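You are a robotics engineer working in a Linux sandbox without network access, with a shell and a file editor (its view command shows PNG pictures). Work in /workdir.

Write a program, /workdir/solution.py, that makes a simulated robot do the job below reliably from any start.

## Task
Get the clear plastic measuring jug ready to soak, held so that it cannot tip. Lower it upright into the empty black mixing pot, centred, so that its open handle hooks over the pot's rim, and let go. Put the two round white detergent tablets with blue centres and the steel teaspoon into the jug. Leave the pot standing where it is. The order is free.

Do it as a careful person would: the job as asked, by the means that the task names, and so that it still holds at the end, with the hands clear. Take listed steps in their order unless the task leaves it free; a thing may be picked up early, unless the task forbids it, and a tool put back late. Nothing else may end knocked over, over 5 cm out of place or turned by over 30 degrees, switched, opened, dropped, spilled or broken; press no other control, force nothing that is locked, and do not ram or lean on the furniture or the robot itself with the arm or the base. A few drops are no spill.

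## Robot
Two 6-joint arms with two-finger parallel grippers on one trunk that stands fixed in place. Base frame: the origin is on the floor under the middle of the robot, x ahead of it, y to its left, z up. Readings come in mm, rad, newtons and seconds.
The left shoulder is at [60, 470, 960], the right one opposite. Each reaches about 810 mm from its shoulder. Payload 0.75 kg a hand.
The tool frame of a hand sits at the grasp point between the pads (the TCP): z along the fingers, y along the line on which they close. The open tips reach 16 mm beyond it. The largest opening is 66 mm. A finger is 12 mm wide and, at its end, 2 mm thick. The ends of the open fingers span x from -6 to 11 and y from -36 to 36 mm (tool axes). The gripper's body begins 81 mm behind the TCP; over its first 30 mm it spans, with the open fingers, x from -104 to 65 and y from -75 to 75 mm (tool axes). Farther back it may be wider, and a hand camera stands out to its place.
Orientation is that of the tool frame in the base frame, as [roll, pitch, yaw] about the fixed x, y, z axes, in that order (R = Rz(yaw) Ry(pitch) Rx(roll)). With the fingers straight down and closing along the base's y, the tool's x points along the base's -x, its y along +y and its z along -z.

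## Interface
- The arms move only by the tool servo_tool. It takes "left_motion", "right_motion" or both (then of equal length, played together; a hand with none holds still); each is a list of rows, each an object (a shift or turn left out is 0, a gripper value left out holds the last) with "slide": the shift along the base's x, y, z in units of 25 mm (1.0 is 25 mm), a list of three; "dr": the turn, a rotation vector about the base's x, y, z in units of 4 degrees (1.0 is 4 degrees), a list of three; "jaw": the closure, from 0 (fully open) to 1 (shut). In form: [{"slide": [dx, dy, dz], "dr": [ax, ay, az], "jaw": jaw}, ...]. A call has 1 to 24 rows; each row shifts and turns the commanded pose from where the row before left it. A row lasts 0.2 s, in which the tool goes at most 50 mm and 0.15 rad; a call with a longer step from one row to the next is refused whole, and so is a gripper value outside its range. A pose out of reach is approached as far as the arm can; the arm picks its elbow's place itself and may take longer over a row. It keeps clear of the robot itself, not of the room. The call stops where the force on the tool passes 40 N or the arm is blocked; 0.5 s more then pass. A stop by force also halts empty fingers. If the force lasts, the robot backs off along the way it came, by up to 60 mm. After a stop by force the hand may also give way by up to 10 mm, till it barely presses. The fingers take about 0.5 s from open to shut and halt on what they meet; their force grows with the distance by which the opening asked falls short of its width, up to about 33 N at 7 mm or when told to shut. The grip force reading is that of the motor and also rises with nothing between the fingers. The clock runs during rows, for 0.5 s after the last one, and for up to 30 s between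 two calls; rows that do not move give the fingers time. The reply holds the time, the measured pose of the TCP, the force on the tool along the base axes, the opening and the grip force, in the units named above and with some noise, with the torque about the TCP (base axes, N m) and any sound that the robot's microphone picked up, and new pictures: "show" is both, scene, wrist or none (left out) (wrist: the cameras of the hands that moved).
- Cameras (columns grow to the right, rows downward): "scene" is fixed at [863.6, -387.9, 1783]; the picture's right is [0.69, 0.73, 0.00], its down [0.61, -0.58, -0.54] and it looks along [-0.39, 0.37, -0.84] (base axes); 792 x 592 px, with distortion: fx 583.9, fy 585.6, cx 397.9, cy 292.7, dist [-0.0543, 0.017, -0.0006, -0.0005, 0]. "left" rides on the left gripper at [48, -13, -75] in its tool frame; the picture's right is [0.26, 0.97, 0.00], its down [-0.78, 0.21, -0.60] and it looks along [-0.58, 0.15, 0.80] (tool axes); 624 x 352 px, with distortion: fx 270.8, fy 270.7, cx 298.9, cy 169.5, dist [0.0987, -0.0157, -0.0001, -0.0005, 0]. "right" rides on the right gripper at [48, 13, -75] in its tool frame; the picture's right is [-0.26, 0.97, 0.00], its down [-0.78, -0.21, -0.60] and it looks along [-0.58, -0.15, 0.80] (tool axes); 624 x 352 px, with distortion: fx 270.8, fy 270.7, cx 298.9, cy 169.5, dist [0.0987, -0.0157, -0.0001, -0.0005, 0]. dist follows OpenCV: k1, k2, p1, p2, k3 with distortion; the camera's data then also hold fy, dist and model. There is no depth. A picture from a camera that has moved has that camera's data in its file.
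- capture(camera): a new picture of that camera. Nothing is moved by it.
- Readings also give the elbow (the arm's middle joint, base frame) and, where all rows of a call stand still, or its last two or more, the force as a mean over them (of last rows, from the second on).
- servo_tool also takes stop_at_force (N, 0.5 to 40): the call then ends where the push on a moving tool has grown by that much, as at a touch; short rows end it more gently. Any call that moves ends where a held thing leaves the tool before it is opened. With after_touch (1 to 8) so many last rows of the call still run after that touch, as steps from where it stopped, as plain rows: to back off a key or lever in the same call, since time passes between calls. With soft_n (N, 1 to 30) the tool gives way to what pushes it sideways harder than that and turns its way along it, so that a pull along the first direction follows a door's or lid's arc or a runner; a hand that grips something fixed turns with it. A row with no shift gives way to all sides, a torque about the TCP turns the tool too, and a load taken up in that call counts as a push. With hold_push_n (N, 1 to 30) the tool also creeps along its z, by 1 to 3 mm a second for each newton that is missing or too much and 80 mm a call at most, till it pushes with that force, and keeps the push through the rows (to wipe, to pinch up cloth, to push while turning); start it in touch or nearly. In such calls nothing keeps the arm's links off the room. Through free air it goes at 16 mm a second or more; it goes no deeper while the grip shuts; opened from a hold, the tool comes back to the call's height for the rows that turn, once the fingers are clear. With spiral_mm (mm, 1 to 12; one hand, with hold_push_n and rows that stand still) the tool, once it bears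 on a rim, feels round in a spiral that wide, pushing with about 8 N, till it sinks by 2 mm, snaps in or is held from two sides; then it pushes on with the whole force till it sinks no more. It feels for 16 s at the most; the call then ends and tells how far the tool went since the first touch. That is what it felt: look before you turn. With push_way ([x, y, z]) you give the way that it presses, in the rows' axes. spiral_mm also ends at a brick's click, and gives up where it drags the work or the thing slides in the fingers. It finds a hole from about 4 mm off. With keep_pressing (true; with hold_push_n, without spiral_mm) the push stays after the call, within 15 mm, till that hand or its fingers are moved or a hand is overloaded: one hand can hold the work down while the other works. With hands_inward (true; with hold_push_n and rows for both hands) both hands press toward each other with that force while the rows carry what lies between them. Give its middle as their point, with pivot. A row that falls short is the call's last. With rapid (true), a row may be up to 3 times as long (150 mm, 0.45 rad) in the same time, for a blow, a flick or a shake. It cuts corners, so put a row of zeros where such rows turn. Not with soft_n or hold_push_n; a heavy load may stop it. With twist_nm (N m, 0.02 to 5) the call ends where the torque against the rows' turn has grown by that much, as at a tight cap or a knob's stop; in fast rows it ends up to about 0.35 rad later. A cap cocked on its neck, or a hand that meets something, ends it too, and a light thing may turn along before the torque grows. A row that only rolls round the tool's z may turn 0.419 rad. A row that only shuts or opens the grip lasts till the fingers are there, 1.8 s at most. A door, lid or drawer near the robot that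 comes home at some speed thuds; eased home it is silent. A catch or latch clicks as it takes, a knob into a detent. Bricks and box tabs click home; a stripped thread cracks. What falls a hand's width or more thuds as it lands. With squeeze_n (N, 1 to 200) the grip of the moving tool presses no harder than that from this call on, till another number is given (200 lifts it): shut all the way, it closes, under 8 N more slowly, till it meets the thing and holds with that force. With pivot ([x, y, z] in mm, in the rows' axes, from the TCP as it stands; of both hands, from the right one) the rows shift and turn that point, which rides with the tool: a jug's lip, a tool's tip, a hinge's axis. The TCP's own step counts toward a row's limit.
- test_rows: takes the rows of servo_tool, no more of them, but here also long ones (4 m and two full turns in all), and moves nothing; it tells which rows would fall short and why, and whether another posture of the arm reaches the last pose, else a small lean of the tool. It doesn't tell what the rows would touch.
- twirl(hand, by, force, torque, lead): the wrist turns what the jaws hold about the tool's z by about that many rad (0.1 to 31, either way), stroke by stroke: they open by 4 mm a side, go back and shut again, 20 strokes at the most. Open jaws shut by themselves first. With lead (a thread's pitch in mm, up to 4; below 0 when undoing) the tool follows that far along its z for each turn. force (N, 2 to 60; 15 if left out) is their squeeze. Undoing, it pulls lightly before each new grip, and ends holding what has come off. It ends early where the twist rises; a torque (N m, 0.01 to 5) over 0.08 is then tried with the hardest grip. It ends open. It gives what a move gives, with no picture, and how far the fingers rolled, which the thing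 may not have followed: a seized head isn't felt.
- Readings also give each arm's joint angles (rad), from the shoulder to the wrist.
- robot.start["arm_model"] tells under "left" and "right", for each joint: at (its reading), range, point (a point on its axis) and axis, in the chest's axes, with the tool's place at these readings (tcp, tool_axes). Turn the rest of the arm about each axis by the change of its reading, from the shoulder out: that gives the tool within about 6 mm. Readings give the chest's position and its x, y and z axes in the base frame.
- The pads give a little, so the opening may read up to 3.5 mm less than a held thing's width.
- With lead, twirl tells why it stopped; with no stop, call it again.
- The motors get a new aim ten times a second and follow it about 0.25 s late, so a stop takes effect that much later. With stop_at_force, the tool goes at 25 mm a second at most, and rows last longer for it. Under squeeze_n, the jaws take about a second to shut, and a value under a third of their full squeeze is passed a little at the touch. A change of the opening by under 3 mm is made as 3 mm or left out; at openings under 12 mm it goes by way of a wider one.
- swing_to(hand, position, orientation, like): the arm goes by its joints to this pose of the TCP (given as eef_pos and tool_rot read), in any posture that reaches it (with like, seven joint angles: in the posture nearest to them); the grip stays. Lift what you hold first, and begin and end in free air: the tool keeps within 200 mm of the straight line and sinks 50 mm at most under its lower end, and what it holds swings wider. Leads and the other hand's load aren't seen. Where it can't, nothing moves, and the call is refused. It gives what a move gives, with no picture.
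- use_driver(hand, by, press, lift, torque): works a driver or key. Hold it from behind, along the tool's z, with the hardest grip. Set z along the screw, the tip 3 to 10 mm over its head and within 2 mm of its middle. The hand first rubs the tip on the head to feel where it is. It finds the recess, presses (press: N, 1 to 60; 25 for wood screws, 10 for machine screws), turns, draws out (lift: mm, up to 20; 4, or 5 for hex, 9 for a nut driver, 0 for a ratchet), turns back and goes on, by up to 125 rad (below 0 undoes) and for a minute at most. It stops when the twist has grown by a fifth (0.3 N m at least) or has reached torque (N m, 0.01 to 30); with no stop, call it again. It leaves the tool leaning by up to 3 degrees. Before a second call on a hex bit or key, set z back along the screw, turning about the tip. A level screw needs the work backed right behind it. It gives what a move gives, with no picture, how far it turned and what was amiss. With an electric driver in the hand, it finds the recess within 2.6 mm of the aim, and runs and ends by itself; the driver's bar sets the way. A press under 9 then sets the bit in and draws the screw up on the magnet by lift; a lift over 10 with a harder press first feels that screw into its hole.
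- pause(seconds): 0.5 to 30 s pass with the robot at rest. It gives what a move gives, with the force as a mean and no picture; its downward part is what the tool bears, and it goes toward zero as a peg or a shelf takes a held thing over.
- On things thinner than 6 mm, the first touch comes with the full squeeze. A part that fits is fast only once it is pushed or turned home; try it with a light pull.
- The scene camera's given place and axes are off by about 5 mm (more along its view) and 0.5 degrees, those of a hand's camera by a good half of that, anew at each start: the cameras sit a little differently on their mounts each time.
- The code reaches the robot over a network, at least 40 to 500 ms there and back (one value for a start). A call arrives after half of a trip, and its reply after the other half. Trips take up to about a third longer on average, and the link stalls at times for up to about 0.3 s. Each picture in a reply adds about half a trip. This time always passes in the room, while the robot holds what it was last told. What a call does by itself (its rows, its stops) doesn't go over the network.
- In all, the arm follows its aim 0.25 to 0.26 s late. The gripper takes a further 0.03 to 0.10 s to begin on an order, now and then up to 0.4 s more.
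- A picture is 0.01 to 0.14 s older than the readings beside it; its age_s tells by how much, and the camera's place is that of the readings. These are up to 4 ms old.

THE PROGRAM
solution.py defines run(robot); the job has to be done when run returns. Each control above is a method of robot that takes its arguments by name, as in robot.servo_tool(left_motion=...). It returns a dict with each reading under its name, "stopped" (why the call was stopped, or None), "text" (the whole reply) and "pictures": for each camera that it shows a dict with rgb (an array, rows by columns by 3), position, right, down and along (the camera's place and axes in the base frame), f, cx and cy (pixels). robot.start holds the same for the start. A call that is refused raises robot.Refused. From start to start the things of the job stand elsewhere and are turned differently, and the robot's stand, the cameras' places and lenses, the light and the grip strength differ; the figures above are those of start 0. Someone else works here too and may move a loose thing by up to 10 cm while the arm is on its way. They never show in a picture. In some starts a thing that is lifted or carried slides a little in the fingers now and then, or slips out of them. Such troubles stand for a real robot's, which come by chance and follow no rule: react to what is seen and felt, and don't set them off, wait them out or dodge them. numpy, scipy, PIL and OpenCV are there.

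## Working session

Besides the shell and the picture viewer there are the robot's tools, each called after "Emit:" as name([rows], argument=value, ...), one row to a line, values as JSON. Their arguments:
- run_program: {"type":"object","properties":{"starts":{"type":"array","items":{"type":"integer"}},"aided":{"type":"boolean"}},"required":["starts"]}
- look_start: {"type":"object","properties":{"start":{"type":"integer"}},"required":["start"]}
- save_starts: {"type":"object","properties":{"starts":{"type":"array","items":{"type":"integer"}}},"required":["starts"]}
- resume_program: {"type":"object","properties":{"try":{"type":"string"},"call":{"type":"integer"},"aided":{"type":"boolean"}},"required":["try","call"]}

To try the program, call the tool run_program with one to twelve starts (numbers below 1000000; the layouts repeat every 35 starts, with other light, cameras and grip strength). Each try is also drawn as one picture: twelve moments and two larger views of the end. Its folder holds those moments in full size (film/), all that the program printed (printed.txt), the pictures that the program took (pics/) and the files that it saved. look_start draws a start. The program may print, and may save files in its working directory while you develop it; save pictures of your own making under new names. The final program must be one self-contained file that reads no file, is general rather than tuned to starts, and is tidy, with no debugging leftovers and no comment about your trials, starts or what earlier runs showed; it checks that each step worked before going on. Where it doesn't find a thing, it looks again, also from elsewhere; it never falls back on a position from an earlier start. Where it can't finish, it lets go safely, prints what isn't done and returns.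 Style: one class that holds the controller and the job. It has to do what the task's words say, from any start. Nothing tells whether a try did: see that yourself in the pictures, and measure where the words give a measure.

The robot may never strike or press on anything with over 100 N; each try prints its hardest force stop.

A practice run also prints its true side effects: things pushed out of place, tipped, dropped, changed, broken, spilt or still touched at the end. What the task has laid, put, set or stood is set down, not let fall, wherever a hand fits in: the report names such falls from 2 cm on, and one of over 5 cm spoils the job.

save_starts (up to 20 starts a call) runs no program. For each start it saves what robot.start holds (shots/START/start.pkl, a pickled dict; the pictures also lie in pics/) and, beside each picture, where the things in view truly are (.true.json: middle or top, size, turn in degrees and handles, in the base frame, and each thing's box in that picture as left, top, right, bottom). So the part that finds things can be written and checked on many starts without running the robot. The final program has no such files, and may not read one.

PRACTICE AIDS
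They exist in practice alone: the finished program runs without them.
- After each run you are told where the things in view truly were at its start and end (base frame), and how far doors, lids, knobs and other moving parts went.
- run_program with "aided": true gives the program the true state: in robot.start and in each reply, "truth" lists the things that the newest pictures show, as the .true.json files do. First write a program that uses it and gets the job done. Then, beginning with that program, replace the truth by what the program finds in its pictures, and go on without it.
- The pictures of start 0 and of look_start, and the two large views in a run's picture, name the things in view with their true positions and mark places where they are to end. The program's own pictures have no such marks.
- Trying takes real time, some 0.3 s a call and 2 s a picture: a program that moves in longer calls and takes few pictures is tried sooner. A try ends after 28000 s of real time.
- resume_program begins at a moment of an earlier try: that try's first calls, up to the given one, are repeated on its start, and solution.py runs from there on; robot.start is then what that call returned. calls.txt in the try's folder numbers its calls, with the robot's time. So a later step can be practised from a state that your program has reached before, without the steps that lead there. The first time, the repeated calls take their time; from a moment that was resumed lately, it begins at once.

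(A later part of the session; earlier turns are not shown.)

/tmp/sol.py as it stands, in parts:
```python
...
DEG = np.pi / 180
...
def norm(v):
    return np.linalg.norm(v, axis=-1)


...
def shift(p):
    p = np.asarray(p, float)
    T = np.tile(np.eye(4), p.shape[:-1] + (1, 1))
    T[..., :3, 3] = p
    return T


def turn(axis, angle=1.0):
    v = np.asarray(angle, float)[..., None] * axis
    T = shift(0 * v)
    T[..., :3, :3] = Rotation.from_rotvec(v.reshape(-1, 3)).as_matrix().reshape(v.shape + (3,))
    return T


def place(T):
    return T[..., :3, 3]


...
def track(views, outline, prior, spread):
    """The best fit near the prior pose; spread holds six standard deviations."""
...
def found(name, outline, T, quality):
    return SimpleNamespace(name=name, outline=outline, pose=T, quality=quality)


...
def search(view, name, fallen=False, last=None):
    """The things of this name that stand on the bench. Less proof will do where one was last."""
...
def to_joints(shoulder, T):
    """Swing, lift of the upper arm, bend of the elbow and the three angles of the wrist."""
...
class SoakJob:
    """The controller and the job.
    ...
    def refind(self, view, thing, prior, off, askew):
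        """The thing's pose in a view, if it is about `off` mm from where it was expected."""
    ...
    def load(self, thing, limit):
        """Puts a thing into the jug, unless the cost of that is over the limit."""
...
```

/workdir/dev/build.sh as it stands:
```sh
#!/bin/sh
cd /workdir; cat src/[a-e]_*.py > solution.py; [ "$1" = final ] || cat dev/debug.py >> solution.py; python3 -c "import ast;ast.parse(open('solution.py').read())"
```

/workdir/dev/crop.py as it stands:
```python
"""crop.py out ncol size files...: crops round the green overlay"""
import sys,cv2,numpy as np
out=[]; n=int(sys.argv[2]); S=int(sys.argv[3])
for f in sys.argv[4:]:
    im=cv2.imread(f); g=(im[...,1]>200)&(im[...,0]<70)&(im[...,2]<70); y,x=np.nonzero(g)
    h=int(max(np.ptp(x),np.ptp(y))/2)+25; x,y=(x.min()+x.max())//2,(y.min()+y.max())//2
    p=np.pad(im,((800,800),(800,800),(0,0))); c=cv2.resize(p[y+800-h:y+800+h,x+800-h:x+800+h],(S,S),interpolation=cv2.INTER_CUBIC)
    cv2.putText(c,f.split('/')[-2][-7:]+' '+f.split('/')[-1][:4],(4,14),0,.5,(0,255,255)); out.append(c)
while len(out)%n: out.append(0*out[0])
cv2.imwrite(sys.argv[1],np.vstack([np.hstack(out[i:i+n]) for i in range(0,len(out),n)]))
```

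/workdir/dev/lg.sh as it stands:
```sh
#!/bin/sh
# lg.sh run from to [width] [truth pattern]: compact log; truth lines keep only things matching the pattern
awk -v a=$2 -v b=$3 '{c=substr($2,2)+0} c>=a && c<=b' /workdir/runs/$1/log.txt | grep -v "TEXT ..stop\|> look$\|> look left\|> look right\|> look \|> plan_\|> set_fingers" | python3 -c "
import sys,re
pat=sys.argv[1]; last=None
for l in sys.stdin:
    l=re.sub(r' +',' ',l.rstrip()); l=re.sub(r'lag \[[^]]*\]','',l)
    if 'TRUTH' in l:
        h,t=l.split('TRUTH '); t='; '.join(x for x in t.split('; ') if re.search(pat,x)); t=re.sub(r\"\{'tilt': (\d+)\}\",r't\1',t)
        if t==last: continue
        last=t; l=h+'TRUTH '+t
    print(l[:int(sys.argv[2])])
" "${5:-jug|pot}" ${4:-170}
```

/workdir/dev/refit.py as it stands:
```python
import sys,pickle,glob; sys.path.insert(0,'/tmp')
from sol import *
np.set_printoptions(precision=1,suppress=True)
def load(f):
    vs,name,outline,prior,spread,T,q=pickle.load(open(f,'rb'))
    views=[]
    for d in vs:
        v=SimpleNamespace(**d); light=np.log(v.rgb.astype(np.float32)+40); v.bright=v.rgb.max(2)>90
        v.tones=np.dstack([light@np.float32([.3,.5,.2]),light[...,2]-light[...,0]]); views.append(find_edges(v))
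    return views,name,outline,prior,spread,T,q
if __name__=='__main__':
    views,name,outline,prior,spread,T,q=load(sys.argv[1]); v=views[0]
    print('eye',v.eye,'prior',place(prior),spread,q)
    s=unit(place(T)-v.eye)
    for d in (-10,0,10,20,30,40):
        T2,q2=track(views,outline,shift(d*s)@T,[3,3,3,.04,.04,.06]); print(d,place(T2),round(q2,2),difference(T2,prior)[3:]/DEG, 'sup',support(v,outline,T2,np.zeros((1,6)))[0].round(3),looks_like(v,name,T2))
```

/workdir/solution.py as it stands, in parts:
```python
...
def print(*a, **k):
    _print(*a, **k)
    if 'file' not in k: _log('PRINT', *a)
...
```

View /tmp/a.png

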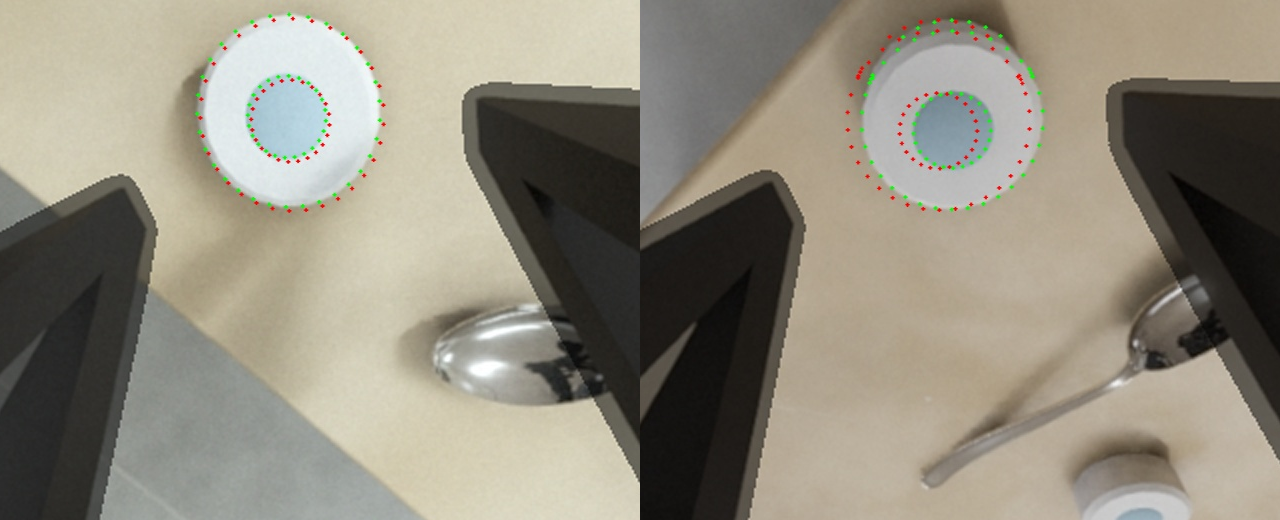

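```bash
cd /workdir && sh dev/build.sh final && cp solution.py /tmp/sol.py && cat > /tmp/z.py <<'EOF'
import sys,glob,json,os; sys.path.insert(0,'dev')
from refit import *
job=SoakJob.__new__(SoakJob)
for run,nos in (('044_start302',(10,20)),('044_start305',(7,)),('032_start143',(7,))):
    for no in nos:
        fs=sorted(glob.glob(f'runs/{run}/t{no:03d}_*jug.pkl'),key=lambda f:int(f.split('_')[-2]))
        views,name,outline,prior,spread,T,q=load(fs[0])
        for off,askew in ((7,.025),(10,.03),(14,.025),(14,.04),(20,.05)):
            T2,q2=track(views,outline,prior,[off,off,min(off,8),askew,askew,askew+.02])
            R=job.refind(views[0],found('jug',outline,prior,1),prior,off,askew)
            print(run,no,off,askew,round(q2,2),place(T2-prior),None if R is None else place(R-prior))
EOF
python3 /tmp/z.py; sh dev/lg.sh 044_start302 3 34 150 | grep "travel\|track jug"; python3 dev/crop.py /tmp/a.png 3 420 runs/044_start302/d007.jpg runs/044_start302/d010.jpg runs/044_start302/d020.jpg
```

```text
044_start302 10 7 0.025 0.34 [13.1 -8.2  6. ] None
044_start302 10 10 0.03 0.35 [14.  -8.2  6.1] None
044_start302 10 14 0.025 0.48 [  6.  -31.8   2.7] [  6.  -31.8   2.7]
044_start302 10 14 0.04 0.47 [  5.2 -29.7   9.7] [  5.2 -29.7   9.7]
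044_start302 10 20 0.05 0.52 [  0.9 -42.2   4.7] [  0.9 -42.2   4.7]
044_start302 20 7 0.025 0.27 [10.3 -2.8  1.4] None
044_start302 20 10 0.03 0.62 [ 10.5 -27.7  19.4] None
044_start302 20 14 0.025 0.57 [  9.7 -31.5   9.8] [  9.7 -31.5   9.8]
044_start302 20 14 0.04 0.56 [ 10.3 -31.4  10.4] [ 10.3 -31.4  10.4]
044_start302 20 20 0.05 0.54 [  7.8 -42.8  10. ] [  7.8 -42.8  10. ]
044_start305 7 7 0.025 0.16 [-10.5  -1.2   2. ] None
044_start305 7 10 0.03 0.16 [-10.9  -1.4   1.9] None
044_start305 7 14 0.025 0.19 [ 8.3 25.1 -9.9] None
044_start305 7 14 0.04 0.18 [-14.4  25.   -4.9] None
044_start305 7 20 0.05 0.2 [-10.9  27.   -5.8] None
032_start143 7 7 0.025 0.21 [-11.8 -17.3   8.1] None
032_start143 7 10 0.03 0.23 [-10.  -18.9   4.4] None
032_start143 7 14 0.025 0.23 [ -9.6 -19.4   4.3] None
032_start143 7 14 0.04 0.23 [-11.2 -18.7   4.7] None
032_start143 7 20 0.05 0.74 [-54.9  15.7   4.4] [-54.9  15.7   4.4]
 13.6 c4 > travel left [417.7 188.3 1098.7 | 180.0 -56.0 -4.9]
 21.3 c7 track jug d007 q=0.70 [523.5 175.4 846.2 | -2.0 -2.3 -154.6] moved [-14. 11.3 -13.1] [0.9 2.9 2.5]
 21.3 c7 > travel left [509.2 253.0 1028.1 | -178.5 -57.7 -119.9]
 33.3 c10 track jug d010 q=0.34 [536.6 167.2 852.2 | -2.1 -1.0 -155.6] moved [13.1 -8.2 6. ] [ 0.7 -1.2 -1. ]
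 33.3 c10 track jug d010 q=0.48 [529.5 143.6 848.9 | -1.3 -1.7 -153.2] moved [ 6. -31.8 2.7] [-0.4 -0.8 1.4]
 36.4 c11 > travel left [299.9 470.0 1159.9 | 180.0 0.0 180.0]
 46.5 c14 > travel left [417.7 188.3 1098.7 | 180.0 -56.0 -4.9]
 53.8 c17 track jug d017 q=0.69 [523.1 176.1 846.5 | -2.2 -2.3 -154.7] moved [-14.3 11.9 -12.8] [1.1 3. 2.4]
 53.8 c17 > travel left [493.0 246.6 1029.4 | -178.9 -56.9 -107.7]
 66.1 c20 track jug d020 q=0.27 [533.4 173.2 847.9 | -2.8 -2.1 -153.1] moved [10.3 -2.8 1.4] [0.6 0.1 1.6]
 66.1 c20 track jug d020 q=0.57 [532.9 144.6 856.3 | 0.5 -0.7 -157.1] moved [ 9.7 -31.5 9.8] [-1.8 -2.6 -2.3]
 69.3 c21 > travel left [299.9 470.0 1159.9 | 180.0 0.0 180.0]
 79.6 c24 > travel left [417.6 188.3 1098.7 | 180.0 -56.0 -4.9]
 86.9 c27 track jug d027 q=0.70 [523.8 175.9 846.3 | -2.1 -2.1 -154.6] moved [-13.6 11.8 -13.1] [1.1 2.8 2.6]
 86.9 c27 > travel left [472.2 230.4 1029.8 | 175.4 -54.1 5.3]
 90.0 c29 track jug d029 q=0.67 [532.2 175.9 852.6 | -1.1 -1.2 -154.5] moved [8.4 0. 6.4] [-0.6 -1.3 0.1]
 92.8 c31 track jug d031 q=0.66 [535.6 172.9 854.5 | -0.6 -2.0 -153.4] moved [ 3.4 -3. 1.8] [-0.8 0.5 1.1]
```

View /tmp/a.png

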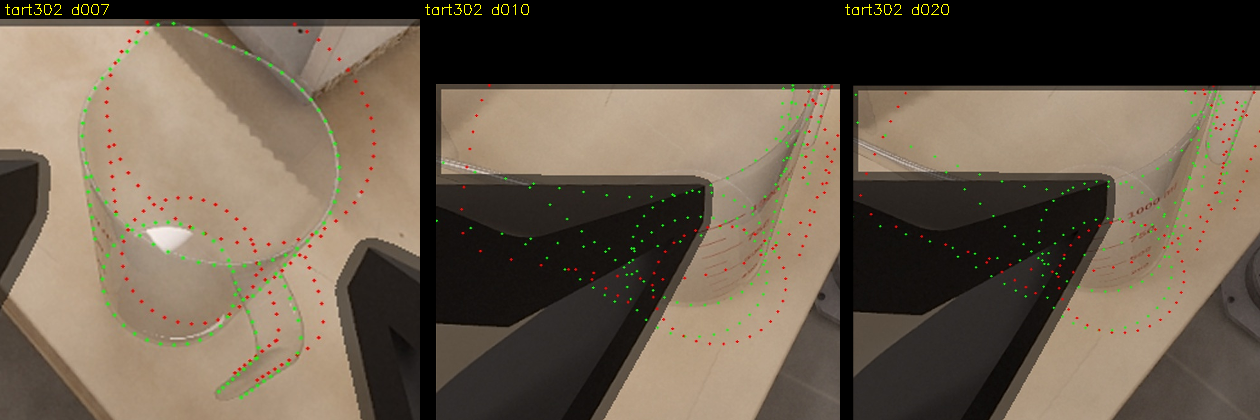

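```bash
cd /workdir && cat > /tmp/z.py <<'EOF'
import sys,glob,re; sys.path.insert(0,'/tmp')
from sol import *
def pose(s):
    v=[float(x) for x in s.replace('|',' ').split()]
    return shift(v[:3])@turn(Z,v[5]*DEG)@turn(Y,v[4]*DEG)@turn(X,v[3]*DEG)
rows=[]
for f in sum((glob.glob(f'runs/{b}_*/log.txt') for b in ('026','028','029','032','044')),[]):
    L=open(f).read().split('\n'); last=None
    for i,l in enumerate(L):
        m=re.search(r'> travel (left|right) \[(.*?)\]',l)
        if not m: continue
        T=pose(m[2]); sh=np.array([60,470 if m[1]=='left' else -470,960.])
        if '> close_in' in L[i-1] and last is not None:
            t=next(re.search(r'track (\w+) \S+ q=(\S+) .*moved \[(.*?)\]',x) for x in L[i:i+8] if 'track' in x)
            rows.append((norm(to_joints(sh,T)-to_joints(sh,last)),norm(np.array(t[3].split(),float)),float(t[2]),t[1],f[5:17]))
        last=T
for lo,hi in ((0,.5),(.5,1),(1,1.5),(1.5,2),(2,3),(3,9)):
    r=[x for x in rows if lo<=x[0]<hi]; ok=[x[1] for x in r if x[2]>.5]
    print(lo,hi,len(r),'lost',len(r)-len(ok),'moved',np.round(np.percentile(ok,[50,90,100]),1) if ok else None, [(x[3],round(x[1])) for x in r if lo>=2][:14])
EOF
python3 /tmp/z.py
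```

```text
0 0.5 159 lost 7 moved [ 4.   8.3 12.6] []
0.5 1 97 lost 2 moved [ 7.  10.6 16.3] []
1 1.5 21 lost 1 moved [ 6.2 12.5 14.1] []
1.5 2 7 lost 0 moved [ 6.6 21.5 25.5] []
2 3 1 lost 0 moved [11.9 11.9 11.9] [('tablet', 12)]
3 9 24 lost 7 moved [17.8 18.8 18.8] [('jug', 18), ('jug', 17), ('jug', 8), ('jug', 19), ('jug', 19), ('jug', 17), ('jug', 17), ('jug', 14), ('jug', 19), ('jug', 6), ('jug', 14), ('jug', 18), ('jug', 19), ('jug', 18)]
```

```bash
cd /workdir && ls && wc -l src/*.py && grep -n "def " src/e_job.py && cat dev/build.sh
```

```text
dev
pics
runs
shots
solution.py
src
start0
   83 src/a_geometry.py
  125 src/b_shapes.py
  292 src/c_vision.py
  193 src/d_arm.py
 1003 src/e_job.py
 1696 total
14:def carried(jug, pot, offset, spin):
19:def swept(jug, spot, spin, upright):
29:def cheapest(options):
33:def feasible(plan):
39:def laden_hand(grip):
50:    def __init__(self, robot):
70:    def make_arm(self, side):
80:    def other(self, arm):
83:    def tool(self, arm):
88:    def opening(self, arm):
91:    def joints(self, arm):
94:    def send(self, arm, rows, **options):
109:    def set_fingers(self, arm, opening, squeeze=200):
114:    def aim_for(self, arm, q):
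118:    def rows_along(self, arm, path):
131:    def follow(self, arm, path, learn=0.7):
145:    def paced(self, arm, path, pace):
156:    def go_through(self, arm, poses, pace):
162:    def glide(self, arm, goal, pace, within):
178:    def approach(self, arm, goal, pace, within):
184:    def ease(self, arm):
188:    def feel_down(self, arm, goal, highest, lowest, firm):
203:    def rise(self, arm, by):
207:    def low_route(self, arm, goal):
222:    def routes(self, arm, goal):
230:    def travel(self, arm, goal):
246:    def away(self, arm):
249:    def park(self, arm):
255:    def thing(self, name):
258:    def body(self, arm):
263:    def arm_gap(self, arm, T, points):
269:    def gap(self, arm, points, but=()):
278:    def clearance(self, arm, poses, points, but=(), bench=BENCH):
285:    def spare_room(self, arm, poses, goal, wanted):
292:    def effort(self, arm, poses, start):
298:    def camera_mount(self, arm, picture):
307:    def look(self, viewer=None):
325:    def viewpoints(self, arm, target, distance, aim):
340:    def go_and_look(self, arm, target, distance, like, seen=(), steep=40):
350:    def refind(self, view, thing, prior, off, askew):
365:    def bench_views(self):
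376:    def small_things(self):
379:    def count(self, name):
382:    def note(self, name, things, most=1):
384:        def doubts(thing):
396:    def anchor(self, view, pot):
402:    def find_jug(self, view, pot):
412:    def survey(self, needed):
438:    def failures(self, thing, arms):
443:    def grasp_costs(self, arm, thing, kind, drag=None):
470:    def size_up(self, arm, thing, grasp):
479:    def follow_up(self, view, thing, off, askew):
487:    def realign(self, thing, T):
496:    def close_in(self, arm, thing, kind, grasp, far, near):
509:    def holds(self, arm):
513:    def check_grip(self, arm):
517:    def grip(self, arm, thing, grasp):
522:    def let_go(self, arm):
526:    def put_back(self, arm):
543:    def make_safe(self):
556:    def attempt(self, step, *arguments):
566:    def arch(self, arm, grip, start, end, level):
575:    def jug_route(self, plan, grip):
586:    def can_carry(self, plan):
595:    def easiest_carry(self, arm, offset):
621:    def plan_carry(self):
636:    def post_watcher(self, watcher, pot, carrier_poses):
655:    def jug_from_pot(self, cameras, expected, off):
675:    def sight_jug(self, arm, cameras, off):
684:    def easiest_turn(self, arm, in_pot):
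691:    def lower_jug(self, arm, cameras, stages):
705:    def seat_jug(self):
741:    def plan_righting(self, arms):
763:    def right_jug(self):
781:    def seated(self):
788:    def plan_release(self, arm, name, grip, start):
812:    def plan_loading(self, arms, thing):
830:    def plan_drag(self, arms, thing, drag):
838:    def draw_in(self, thing):
858:    def pick_up(self, arm, thing, grasp):
880:    def refind_stack(self, view, off, askew):
886:    def look_into_jug(self, arm):
896:    def look_at_load(self, arm):
907:    def put_in_jug(self, arm):
935:    def load(self, thing, limit):
948:    def load_jug(self):
950:        def order(thing):
960:    def next_steps(self):
982:    def run(self):
1002:def run(robot):
#!/bin/sh
cd /workdir; cat src/[a-e]_*.py > solution.py; [ "$1" = final ] || cat dev/debug.py >> solution.py; python3 -c "import ast;ast.parse(open('solution.py').read())"
```

```bash
cd /workdir && sed -n 1,565p src/e_job.py
```

```text
# ---------------------------------------------------------------- controller and job

SEAT = (21.0, 33.0)      # lowest and highest that the jug's base comes to rest above the pot's
OFF_CENTRE = 4.0         # with the jug this far toward its handle, its spout has as much room
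OVER_RIM = POT_HEIGHT + 27
SKIM = 30.0              # how high the jug is carried where nothing is in its way
RELAY = 120.0            # the cost of setting the jug down for the other hand
AWKWARD = 330.0          # the cost from which a thing is dragged rather than grasped
ROUNDS = 18


def carried(jug, pot, offset, spin):
    """The jug's pose at this offset from the pot, turned by so much from how it stands."""
    return shift(place(pot.pose) + offset) @ turn(Z, spin) @ shift(-place(jug.pose)) @ jug.pose


def swept(jug, spot, spin, upright):
    """Poses that take the lying jug along the bench to a spot, turning and maybe raising it."""
    share = np.linspace(0, 1, 17)
    raising = turn(unit(np.cross(jug.pose[:3, 2], Z)), share * lean(jug.pose) * upright)
    poses = turn(Z, share * spin) @ raising @ shift(-place(jug.pose)) @ jug.pose
    way = np.linspace(apply(jug.pose, 70 * Z), spot, len(share)) - apply(poses, 70 * Z)
    way[:, 2] = place(jug.pose)[2] - 50 * (1 - np.sin(lean(poses)))
    return shift(way) @ poses


def cheapest(options):
    return min(options, key=lambda option: option[0], default=(np.inf, None, None))


def feasible(plan):
    if plan.cost > 1000:
        raise RuntimeError('no hand can grasp the jug and take it where it has to go')
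    return plan


def laden_hand(grip):
    """Points on the hand and on the jug that it holds, in tool axes."""
    return np.r_[hand_points(4), apply(grip, BODIES['jug'])]


class SoakJob:
    """The controller and the job.

    A step that fails raises RuntimeError; the job then makes things safe, looks and tries anew.
    """

    def __init__(self, robot):
        self.robot = robot
        self.reading = robot.start
        self.things = []
        self.seat = None                     # the jug's pose in the pot's frame, once it is there
        self.left_at = None                  # the same, as measured when the jug was let go
        self.pot_afar = None                 # the pot's pose as the scene camera sees it
        self.jug_side = None                 # from the pot to where the jug first stood
        self.midst = None                    # the middle of the small things, as they first lay
        self.lowerings = 0                   # how often the jug has been taken to the pot
        self.visits = []                     # arm and place, whenever a hand went for a thing
        self.vain_looks = []                 # name and place, whenever a hand found nothing there
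        self.tried = []                      # tool poses of the grasps that have been tried
        self.fallen = set()                  # names of the things that may have fallen
        self.left_to_do = {'tablet': 2, 'spoon': 1}
        self.arms = [self.make_arm(side) for side in ('left', 'right')]
        self.scene_eye = np.array(robot.start['pictures']['scene']['position'], float)

    # ------------------------------------------------------------ moving

    def make_arm(self, side):
        start = self.robot.start
        on_chest = np.array(start['arm_model'][side]['point'][1])
        shoulder = np.array(start['chest position']) + on_chest @ np.array(start['chest axes'])
        arm = SimpleNamespace(side=side, shoulder=shoulder, held=None, grip=None, taken_at=None,
                              pot=None, home=shift(shoulder + [240, 0, 200]) @ attitude(0, 0, 0))
        arm.aim, arm.trail, arm.drag = self.tool(arm), np.zeros(6), np.zeros(6)
        arm.camera = self.camera_mount(arm, start['pictures'][side])
        return arm

    def other(self, arm):
        return self.arms[arm is self.arms[0]]

    def tool(self, arm):
        roll, pitch, yaw = self.reading[arm.side + '_tool_rot']
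        return (shift(self.reading[arm.side + '_eef_pos'])
                @ turn(Z, yaw) @ turn(Y, pitch) @ turn(X, roll))

    def opening(self, arm):
        return self.reading[arm.side + '_width']

    def joints(self, arm):
        return to_joints(arm.shoulder, self.tool(arm))

    def send(self, arm, rows, **options):
        """Plays the rows. Tells why they were stopped, if they were."""
        for first in range(0, len(rows), 24):
            try:
                self.reading = self.robot.servo_tool(
                    **{arm.side + '_motion': rows[first:first + 24]}, **options)
                stopped = self.reading['stopped']
            except self.robot.Refused as refusal:
                stopped = f'a move was refused: {refusal}'
            if stopped:
                arm.drag = np.zeros(6)
                arm.aim = self.aim_for(arm, self.joints(arm))
                return stopped
        return None

    def set_fingers(self, arm, opening, squeeze=200):
        stopped = self.send(arm, [{'jaw': 1 - opening / 66}, {}], squeeze_n=squeeze)
        if stopped:
            raise RuntimeError(stopped)

    def aim_for(self, arm, q):
        """The pose to command so that the soft joints come to rest at these angles."""
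        return nudged(to_frames(arm.shoulder, q + SAG + FRICTION * arm.drag)[1], arm.trail)

    def rows_along(self, arm, path):
        """Rows that lead through a list of joint angles."""
        before, rows = self.joints(arm), []
        for q in path:
            arm.drag = np.clip(arm.drag + (q - before) / 0.003, -1, 1)
            before, aim = q, self.aim_for(arm, q)
            d = difference(aim, arm.aim)
            count = int(max(norm(d[:3]) / 48, norm(d[3:]) / 0.145)) + 1
            rows += [{'slide': (d[:3] / 25 / count).tolist(),
                      'dr': (d[3:] / (4 * DEG) / count).tolist()}] * count
            arm.aim = aim
        return rows

    def follow(self, arm, path, learn=0.7):
        """Runs through joint angles, and learns how far the tool trails its aim."""
        for _ in range(6):
            stopped = self.send(arm, self.rows_along(arm, path))
            if not stopped or 'force' not in stopped or self.joints(arm)[2] > STRAIGHT:
                break
            path = path[norm(path - self.joints(arm)).argmin():]
        if stopped or 'leant on' in self.reading['text']:
            raise RuntimeError(stopped or f'the {arm.side} arm touches something')
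        miss = difference(to_frames(arm.shoulder, path[-1])[1], self.tool(arm))
        arm.trail = arm.trail + learn * miss
        if norm(miss[:3]) > 30 or norm(miss[3:]) > 10 * DEG:
            raise RuntimeError(f'the {arm.side} hand has not got where it was sent')

    def paced(self, arm, path, pace):
        """The same path of joint angles, in steps of at most `pace` mm, with gentle ends."""
        poses = to_frames(arm.shoulder, path)[1]
        steps = np.array([difference(b, a) for a, b in zip(poses, poses[1:])])
        lengths = [norm(steps[:, :3]), 300 * norm(steps[:, 3:]), 120 * norm(np.diff(path, axis=0))]
        way = np.r_[0, np.cumsum(np.max(lengths, 0) + 1e-6)]
        count = int(way[-1] / pace) + 3
        speed = np.minimum(np.minimum(np.arange(count) + 0.7, count - 0.3 - np.arange(count)), 2.7)
        at = np.cumsum(speed) / speed.sum() * way[-1]
        return np.stack([np.interp(at, way, angles) for angles in path.T], -1)

    def go_through(self, arm, poses, pace):
        if slack(arm.shoulder, poses[-1]) < -0.04:
            raise RuntimeError('a pose is out of reach')
        path = to_joints(arm.shoulder, np.array([self.tool(arm), *poses]))
        self.follow(arm, self.paced(arm, path, pace))

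    def glide(self, arm, goal, pace, within):
        """Moves the tool straight to the goal, and corrects until it is within so many mm."""
        start, trail = self.tool(arm), arm.trail
        steps = np.linspace(0, 1, 9)[1:, None] * difference(goal, start)
        self.go_through(arm, nudged(start, steps), pace)
        misses = []
        while True:
            d = difference(goal, self.tool(arm))
            misses.append(max(norm(d[:3]), 120 * norm(d[3:])))
            if misses[-1] < within or len(misses) > 6:
                return
            if len(misses) > 2 and min(misses[-2:]) > max(0.85 * misses[-3], 3.5):
                arm.trail = trail            # something bears the hand: do not press on
                return self.ease(arm)
            self.follow(arm, [to_joints(arm.shoulder, goal)])

    def approach(self, arm, goal, pace, within):
        """Glides to a goal where the hand is to touch nothing."""
        self.glide(arm, goal, pace, within)
        if norm(place(self.tool(arm) - goal)) > 9:
            raise RuntimeError(f'something is in the way of the {arm.side} hand')

    def ease(self, arm):
        """Stops pressing, and stays."""
        self.follow(arm, [self.joints(arm)], learn=0)

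    def feel_down(self, arm, goal, highest, lowest, firm):
        """Lowers the tool to where it is borne, between two heights reckoned from the goal.

        It goes along the faces of the fingers, so that what lies between them stays there, and
        counts as borne once it stays `firm` mm above its aim.
        """
        height, up = place(self.tool(arm) - goal)[2], Z - goal[2, 1] * goal[:3, 1]
        while height > lowest - firm:
            height -= 2
            step = shift(height * up / up[2]) @ goal
            self.follow(arm, [to_joints(arm.shoulder, step)], learn=0.3 * (height > highest))
            if place(self.tool(arm) - step)[2] > firm + shortfall(highest, height + firm):
                break
        self.ease(arm)

    def rise(self, arm, by):
        lifts = shift(np.linspace(0, by, 7)[1:, None] * Z)
        self.go_through(arm, pulled_in(arm.shoulder, lifts @ self.tool(arm), self.tool(arm)), 14)

    def low_route(self, arm, goal):
        """Tool poses that take a held thing straight across the bench, no higher than it must."""
        ends = np.array([self.tool(arm), goal])
        poses = to_frames(arm.shoulder, np.linspace(*to_joints(arm.shoulder, ends), 20))[1]
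        line = np.linspace(*place(ends @ arm.grip), 20)
        line[:, 2] = min(line[[0, -1], 2])
        lifts = shift(np.arange(0, 300, 12)[:, None, None] * Z)
        poses = lifts @ shift(line - place(poses @ arm.grip)) @ poses
        poses = pulled_in(arm.shoulder, poses, *ends)
        barred = self.spare_room(arm, poses, goal, 45) < 0
        least = np.max(barred[:-1] * np.arange(1, len(lifts))[:, None], 0)
        least = np.max([least, np.r_[0, least[:-1]], np.r_[least[1:], 0]], 0)
        least = np.minimum(np.maximum.accumulate(least), np.maximum.accumulate(least[::-1])[::-1])
        return poses[least, range(len(line))]

    def routes(self, arm, goal):
        """Lists of tool poses by which the hand may go to the goal, the lowest first."""
        if arm.held:
            yield self.low_route(arm, goal)
        for level in np.arange(BENCH, BENCH + 400, 30):
            yield [pulled_in(arm.shoulder, shift(shortfall(place(T)[2], level) * Z) @ T, T)
                   for T in (self.tool(arm), goal)]

    def travel(self, arm, goal):
        """Takes the hand to the goal by the first route that keeps clear, else by the clearest."""
        options = []
        for route in self.routes(arm, goal):
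            q = to_joints(arm.shoulder, np.array([self.tool(arm), *route, goal]))
            q[1:-1] = np.clip(q[1:-1], LOWEST + 0.03, HIGHEST - 0.03)
            path = np.concatenate([np.linspace(a, b, 2 + int(12 * norm(b - a)))
                                   for a, b in zip(q, q[1:])])
            poses = to_frames(arm.shoulder, path)[1]
            room = self.spare_room(arm, poses, goal, 24 if arm.held else 45).min()
            options.append((room, path))
            if room > -3:
                break
        path = max(options, key=lambda option: option[0])[1]
        self.follow(arm, self.paced(arm, path, 30 if arm.held else 36))

    def away(self, arm):
        return norm(place(self.tool(arm) - arm.home)) > 40

    def park(self, arm):
        if self.away(arm):
            self.travel(arm, arm.home)

    # ------------------------------------------------------------ room to move

    def thing(self, name):
        return next((thing for thing in self.things if thing.name == name), None)

    def body(self, arm):
        """Points on the hand and on what it holds, in tool axes."""
        held = [apply(arm.grip, BODIES[arm.held.name])] if arm.held else []
        return np.concatenate([hand_points(self.opening(arm)), *held])

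    def arm_gap(self, arm, T, points):
        """Distance of points from an arm whose tool is at T."""
        wrist, body, tip = apply(T, [[0, 0, -HAND], [-20, 0, -110], TIP])
        return np.minimum.reduce([rod_gap(points, elbow_at(arm.shoulder, T), wrist) - LIMB,
                                  rod_gap(points, wrist, tip) - LIMB, norm(points - body) - 110])

    def gap(self, arm, points, but=()):
        """For each set of points, its least distance from the things and from the other arm."""
        gaps = [self.arm_gap(self.other(arm), self.tool(self.other(arm)), points)]
        for thing in self.things:
            if not any(thing is t for t in (arm.held, *but)):
                taper = 0.12 * (thing.name == 'pot')
                gaps += [drum_gap(points, *drum, taper) for drum in drums(thing)]
        return np.min([gap.min(-1) for gap in gaps], 0)

    def clearance(self, arm, poses, points, but=(), bench=BENCH):
        """For each tool pose, the room round the forearm and round points given in tool axes."""
        forearm = np.linspace(elbow_at(arm.shoulder, poses), apply(poses, -HAND * Z), 9, axis=-2)
        points = apply(poses, points)
        return np.minimum.reduce([self.gap(arm, points, but), self.gap(arm, forearm) - LIMB,
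                                  points[..., 2].min(-1) - bench])

    def spare_room(self, arm, poses, goal, wanted):
        """How much more room than wanted there is on the way; less is wanted near its ends."""
        points = self.body(arm)
        for T in (self.tool(arm), goal):
            wanted = np.minimum(wanted, self.clearance(arm, T, points) + norm(place(poses - T)) / 4)
        return self.clearance(arm, poses, points) - wanted

    def effort(self, arm, poses, start):
        """A measure of how far the joints turn between two poses."""
        return norm(to_joints(arm.shoulder, poses) - to_joints(arm.shoulder, start))

    # ------------------------------------------------------------ seeing

    def camera_mount(self, arm, picture):
        """The camera's pose in tool axes, corrected by where it sees the fingertips."""
        view, T = find_edges(make_view(picture)), self.tool(arm)
        spread = [7] * 3 + [0.004] * 3
        fingers, quality = track([view], finger_outline(self.opening(arm)), T, spread)
        camera = shift(view.eye - (place(fingers - T) if quality > 0.65 else 0))
        camera[:3, :3] = view.axes
        return inverse(T) @ camera

    def look(self, viewer=None):
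        """A view from an arm's camera, or from the scene camera, with the robot masked out."""
        name = viewer.side if viewer else 'scene'
        view = make_view(self.robot.capture(camera=name)['pictures'][name])
        for arm in self.arms:
            T = self.tool(arm)
            if arm is viewer:
                view.eye = place(T @ arm.camera)
            else:
                around = grid([-35, 35], [-35, 35], [-35, 35])
                wrist = apply(T, around - HAND * Z)
                hide(view, np.r_[elbow_at(arm.shoulder, T) + around, wrist])
                hide(view, np.r_[apply(T, grid([-35, 55], [-75, 75], [-75])), wrist])
                hide(view, apply(T, HOUSING))
            for part in finger_parts(self.opening(arm)):
                hide(view, apply(T, part))
        return find_edges(view)

    def viewpoints(self, arm, target, distance, aim):
        """Tool poses from which the hand's camera sees the target, with their sights and costs."""
        azimuth, tilt, roll = grid(range(-75, 76, 15), range(-24, 73, 8),
                                   range(-150, 181, 30)).T * DEG
        R = attitude(heading(target - arm.shoulder) + azimuth, tilt, roll)
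        sights = apply(R, arm.camera[:3, :3] @ unit(np.array(aim, float)))
        poses = shift(target - distance * sights - apply(R, place(arm.camera))) @ R
        keep = (slack(arm.shoulder, poses) > 0.1) & (sights[:, 2] < -0.1)
        room = self.clearance(arm, poses[keep], self.body(arm)[::3])
        keep[keep] = room > 20
        if not keep.any():
            raise RuntimeError('the hand cannot look there')
        costs = shortfall(room[room > 20], 60) ** 2 / 10 + strain(arm.shoulder, poses[keep]) / 2
        return poses[keep], sights[keep], costs

    def go_and_look(self, arm, target, distance, like, seen=(), steep=40):
        """Looks down at the target from a pose that is much like the given one."""
        poses, sights, costs = self.viewpoints(arm, target, distance, (0, -0.12, 1))
        lines = target - sights[:, None] * np.linspace(40, distance, 8)[:, None]
        costs += (shortfall(self.gap(arm, lines, seen), 30) + steep * (1 + sights[:, 2])
                  + 15 * self.effort(arm, poses, like))
        self.set_fingers(arm, 66)
        self.travel(arm, poses[costs.argmin()])
        return self.look(arm)

    def refind(self, view, thing, prior, off, askew):
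        """The thing's pose in a view, if it is about `off` mm from where it was expected."""
        turned = (askew + 0.02) * (thing.name in HANDLED)
        for wide, least in ((off, FAINT), (2 * off, CLEAR)):
            spread = [wide, wide, min(wide, 8), askew, askew, turned]
            T, quality = track([view], thing.outline, prior, spread)
            for roll in (-0.3, 0.3) * (thing.name == 'spoon'):       # it may rest askew on its bowl
                rolled = track([view], moved(thing.outline, about_neck(roll)), prior, spread)
                if rolled[1] - 0.04 > quality:
                    T, quality = rolled[0], rolled[1] - 0.04
            if (quality > least[thing.name] and norm(place(T - prior)) < 10 + 2.5 * off
                    and (quality > 0.7 or looks_like(view, thing.name, T, if_hidden=True))):
                return T
        return None

    def bench_views(self):
        """Views of the bench: first the scene camera's, then the hands' from several places."""
        for arm in self.arms:
            self.park(arm)
        yield self.look()
        for x, inward in ((560, 330), (420, 430), (680, 250), (520, 120)):
            for arm in self.arms:
                target = np.array([x, arm.shoulder[1] - inward * np.sign(arm.shoulder[1]), BENCH])
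                yield self.go_and_look(arm, target, 400, arm.home, self.things)
                self.park(arm)

    def small_things(self):
        return [thing for thing in self.things if thing.name in self.left_to_do]

    def count(self, name):
        return sum(thing.name == name for thing in self.things)

    def note(self, name, things, most=1):
        """Adds the found things that are not known yet, up to so many of the kind."""
        def doubts(thing):
            return sum(what == name and norm(at - place(thing.pose)) < 40
                       for what, at in self.vain_looks)

        apart = {name: 34, 'pot': 75 * (name != 'jug')}
        patience = 3 if self.left_to_do.get(name) else 1
        for thing in sorted(things, key=lambda thing: 0.08 * doubts(thing) - thing.quality):
            if self.count(name) < most and doubts(thing) < patience and all(
                    norm(place(thing.pose - known.pose)[:2]) >= apart.get(known.name, 0)
                    for known in self.things):
                self.things.append(thing)

    def anchor(self, view, pot):
        """Shifts a view so that it sees the pot where the pot is known to be."""
        T = self.refind(view, pot, pot.pose, 20, 0.04)
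        if T is not None:
            view.eye = view.eye + apply(pot.pose - T, POT_HEIGHT / 2 * Z) * [1, 1, 0]

    def find_jug(self, view, pot):
        """Notes the jug if the view shows it: on the bench, in the pot or on its side."""
        beside = [jug for jug in search(view, 'jug') if norm(place(jug.pose - pot.pose)) > 100]
        inside = search_pot(view, pot.pose, self.left_at) if self.lowerings else []
        self.note('jug', clearest_first(beside + inside))
        if self.visits and not self.thing('jug'):
            self.note('jug', search_lying(view, place(pot.pose) + self.jug_side))
        if any(jug is self.thing('jug') for jug in inside):
            self.seat = inverse(pot.pose) @ self.thing('jug').pose

    def survey(self, needed):
        """Finds everything anew, and keeps looking while one of the needed things is missing."""
        self.things, self.seat = [], None
        for arm in self.arms:
            arm.pot = None
        for view in self.bench_views():
            if self.thing('pot'):
                self.anchor(view, self.thing('pot'))
            else:
                self.note('pot', search(view, 'pot', last=self.pot_afar))
            pot = self.thing('pot')
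            if pot and not self.thing('jug'):
                self.find_jug(view, pot)
            if pot:
                self.pot_afar = pot.pose
                rims = np.r_[60 * circle(12), 77 * circle(12) + POT_HEIGHT * Z]
                hide(view, apply(pot.pose, rims))
            for name, most in (('tablet', 2), ('spoon', 1)):
                self.note(name, search(view, name, name in self.fallen), most)
            if self.midst is None and self.small_things():
                self.midst = np.mean([place(thing.pose) for thing in self.small_things()], 0)
            if all(self.count(name) >= n for name, n in {'pot': 1, 'jug': 1, **needed}.items()):
                return

    # ------------------------------------------------------------ taking and letting go

    def failures(self, thing, arms):
        """How often these arms have gone for a thing where it still lies."""
        return sum(any(arm is a for a in arms) and norm(at - place(thing.pose)) < 30
                   for arm, at in self.visits)

    def grasp_costs(self, arm, thing, kind, drag=None):
        """The grasps of this kind that the arm can reach on a thing, and what each costs."""
        grasps, hand = GRASPS[kind], hand_points(OPENING[kind])
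        if thing.outline is UPTURNED['spoon']:       # its neck is low and its bowl is a dome
            grasps = grasps[grasps[:, 0, 3] < 0] if kind == 'press' else shift(-28 * X) @ grasps
        poses = thing.pose @ grasps
        costs = strain(arm.shoulder, poses, poses @ shift(-60 * Z))
        grasps, poses, costs = grasps[costs < 1000], poses[costs < 1000], costs[costs < 1000]
        bench = shift(place(thing.pose) - 50 * Z) if lies(thing) else thing.pose
        gap = np.minimum.reduce([
            self.clearance(arm, poses, hand, [thing], bench=0),
            *(self.clearance(arm, poses @ shift(-back * Z), hand_points(66), [thing], bench=0) + 2
              for back in (25, 45, 70)),
            apply(inverse(bench) @ poses, hand[hand[:, 2] < -50])[..., 2].min(-1) + 4])
        if kind == 'jug':
            gap = np.minimum(gap, rod_gap(apply(grasps, hand), HANDLE[0], HANDLE[6]).min(-1) - 6)
        if kind == 'press':
            gap = np.minimum(gap, self.clearance(arm, shift(drag) @ poses, hand, [thing], bench=0))
            costs += strain(arm.shoulder, shift(drag) @ poses)
        costs += shortfall(gap, 18) ** 2 / 3 + 25 * shortfall(gap, 10) + 1000 * (gap < 3)
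        sight = unit(place(thing.pose) - place(poses @ shift(-26 * Z) @ arm.camera))
        costs += 150 * shortfall(-sight[:, 2], 0.5) * (thing.name == 'spoon')
        costs += 100 * self.failures(thing, [arm])
        for T in self.tried:
            costs += 15 * (norm(place(poses - T)) < 30) * (self.effort(arm, poses, T) < 0.3)
        return grasps, costs + 2 * self.effort(arm, poses, self.tool(arm))

    def size_up(self, arm, thing, grasp):
        """Takes a first look at a thing from the hand that is to grasp it."""
        self.visits.append((arm, place(thing.pose)))
        middle = apply(thing.pose, BODIES[thing.name]).mean(0)
        in_pot = thing.name == 'jug' and self.seat is not None
        view = self.go_and_look(arm, middle, 300 if thing.name == 'jug' else 220,
                                thing.pose @ grasp, [thing] + [self.thing('pot')] * in_pot)
        self.follow_up(view, thing, 14, 0.04)

    def follow_up(self, view, thing, off, askew):
        T = self.refind(view, thing, thing.pose, off, askew)
        if T is None:
            if thing.name in self.left_to_do:
                self.vain_looks.append((thing.name, place(thing.pose)))
            raise RuntimeError(f'the {thing.name} is not where it was')
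        self.realign(thing, T)

    def realign(self, thing, T):
        """Takes T as the thing's pose. All else shifts with it, as the error is the viewer's."""
        top = DRUMS[thing.name][0][2] * Z
        error = shift(apply(T, top) - apply(thing.pose, top))
        for other in self.things:
            other.pose = T if other is thing else error @ other.pose
        if thing.name == 'pot' and self.seat is not None:
            self.thing('jug').pose = T @ self.seat

    def close_in(self, arm, thing, kind, grasp, far, near):
        """Brings the open fingers to within `near` mm of the grasp, looking again as they come."""
        self.tried.append(thing.pose @ grasp)
        self.travel(arm, thing.pose @ grasp @ shift(-far * Z))
        self.follow_up(self.look(arm), thing, 7, 0.025)
        for _ in range(3):
            before = thing.pose @ grasp
            self.approach(arm, before @ shift(-near * Z), 12, 2.5)
            self.follow_up(self.look(arm), thing, 3, 0.012)
            if norm(apply(thing.pose @ grasp, TIP) - apply(before, TIP)) < 5:
                break
        self.set_fingers(arm, OPENING[kind])

    def holds(self, arm):
        low, high = HELD_OPENING[arm.held.name]
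        return low < self.opening(arm) < high

    def check_grip(self, arm):
        if not self.holds(arm):
            raise RuntimeError(f'the {arm.held.name} is not in the fingers')

    def grip(self, arm, thing, grasp):
        self.set_fingers(arm, 0, 18 if thing.name == 'tablet' else 200)
        arm.held, arm.grip, arm.taken_at = thing, inverse(grasp), self.tool(arm)
        self.check_grip(arm)

    def let_go(self, arm):
        self.set_fingers(arm, min(self.opening(arm) + (8 if self.opening(arm) > 20 else 15), 66))
        arm.held = None

    def put_back(self, arm):
        """Sets what the hand holds down where it was taken."""
        above = shift(14 * Z) @ arm.taken_at
        if norm(place(self.tool(arm) - arm.taken_at)[:2]) > 30:
            if arm.held.name == 'jug':
                start, end = self.tool(arm) @ arm.grip, above @ arm.grip
                level = max(place(start)[2], place(end)[2] + OVER_RIM - 10)
                self.go_through(arm, self.arch(arm, arm.grip, start, end, level), 16)
            else:
                room = self.clearance(arm, self.tool(arm), self.body(arm))
                self.rise(arm, 20 + 2 * shortfall(room, 10))
                self.travel(arm, pulled_in(arm.shoulder, shift(20 * Z) @ above, above))
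        self.glide(arm, above, 8, 4)
        self.feel_down(arm, arm.taken_at, 10, -8, 4)
        arm.held.pose = self.tool(arm) @ arm.grip
        self.let_go(arm)

    def make_safe(self):
        """Empties the hands and draws them back."""
        self.fallen |= {arm.held.name for arm in self.arms if arm.held}
        for arm in sorted(self.arms, key=lambda arm: arm.held is not None):
            for _ in range(3):
                if arm.held and self.holds(arm):
                    self.attempt(self.put_back, arm)
            if arm.held or self.opening(arm) < 10:
                self.attempt(self.let_go, arm)
            if self.away(arm):
                self.attempt(self.rise, arm, 70)
                self.attempt(self.park, arm)

    def attempt(self, step, *arguments):
        """Runs a step. Gives its result, or None if it failed."""
        try:
            return step(*arguments)
        except (RuntimeError, self.robot.Refused) as trouble:
            print('Trouble:', trouble)
            return None

    # ------------------------------------------------------------ the jug
```

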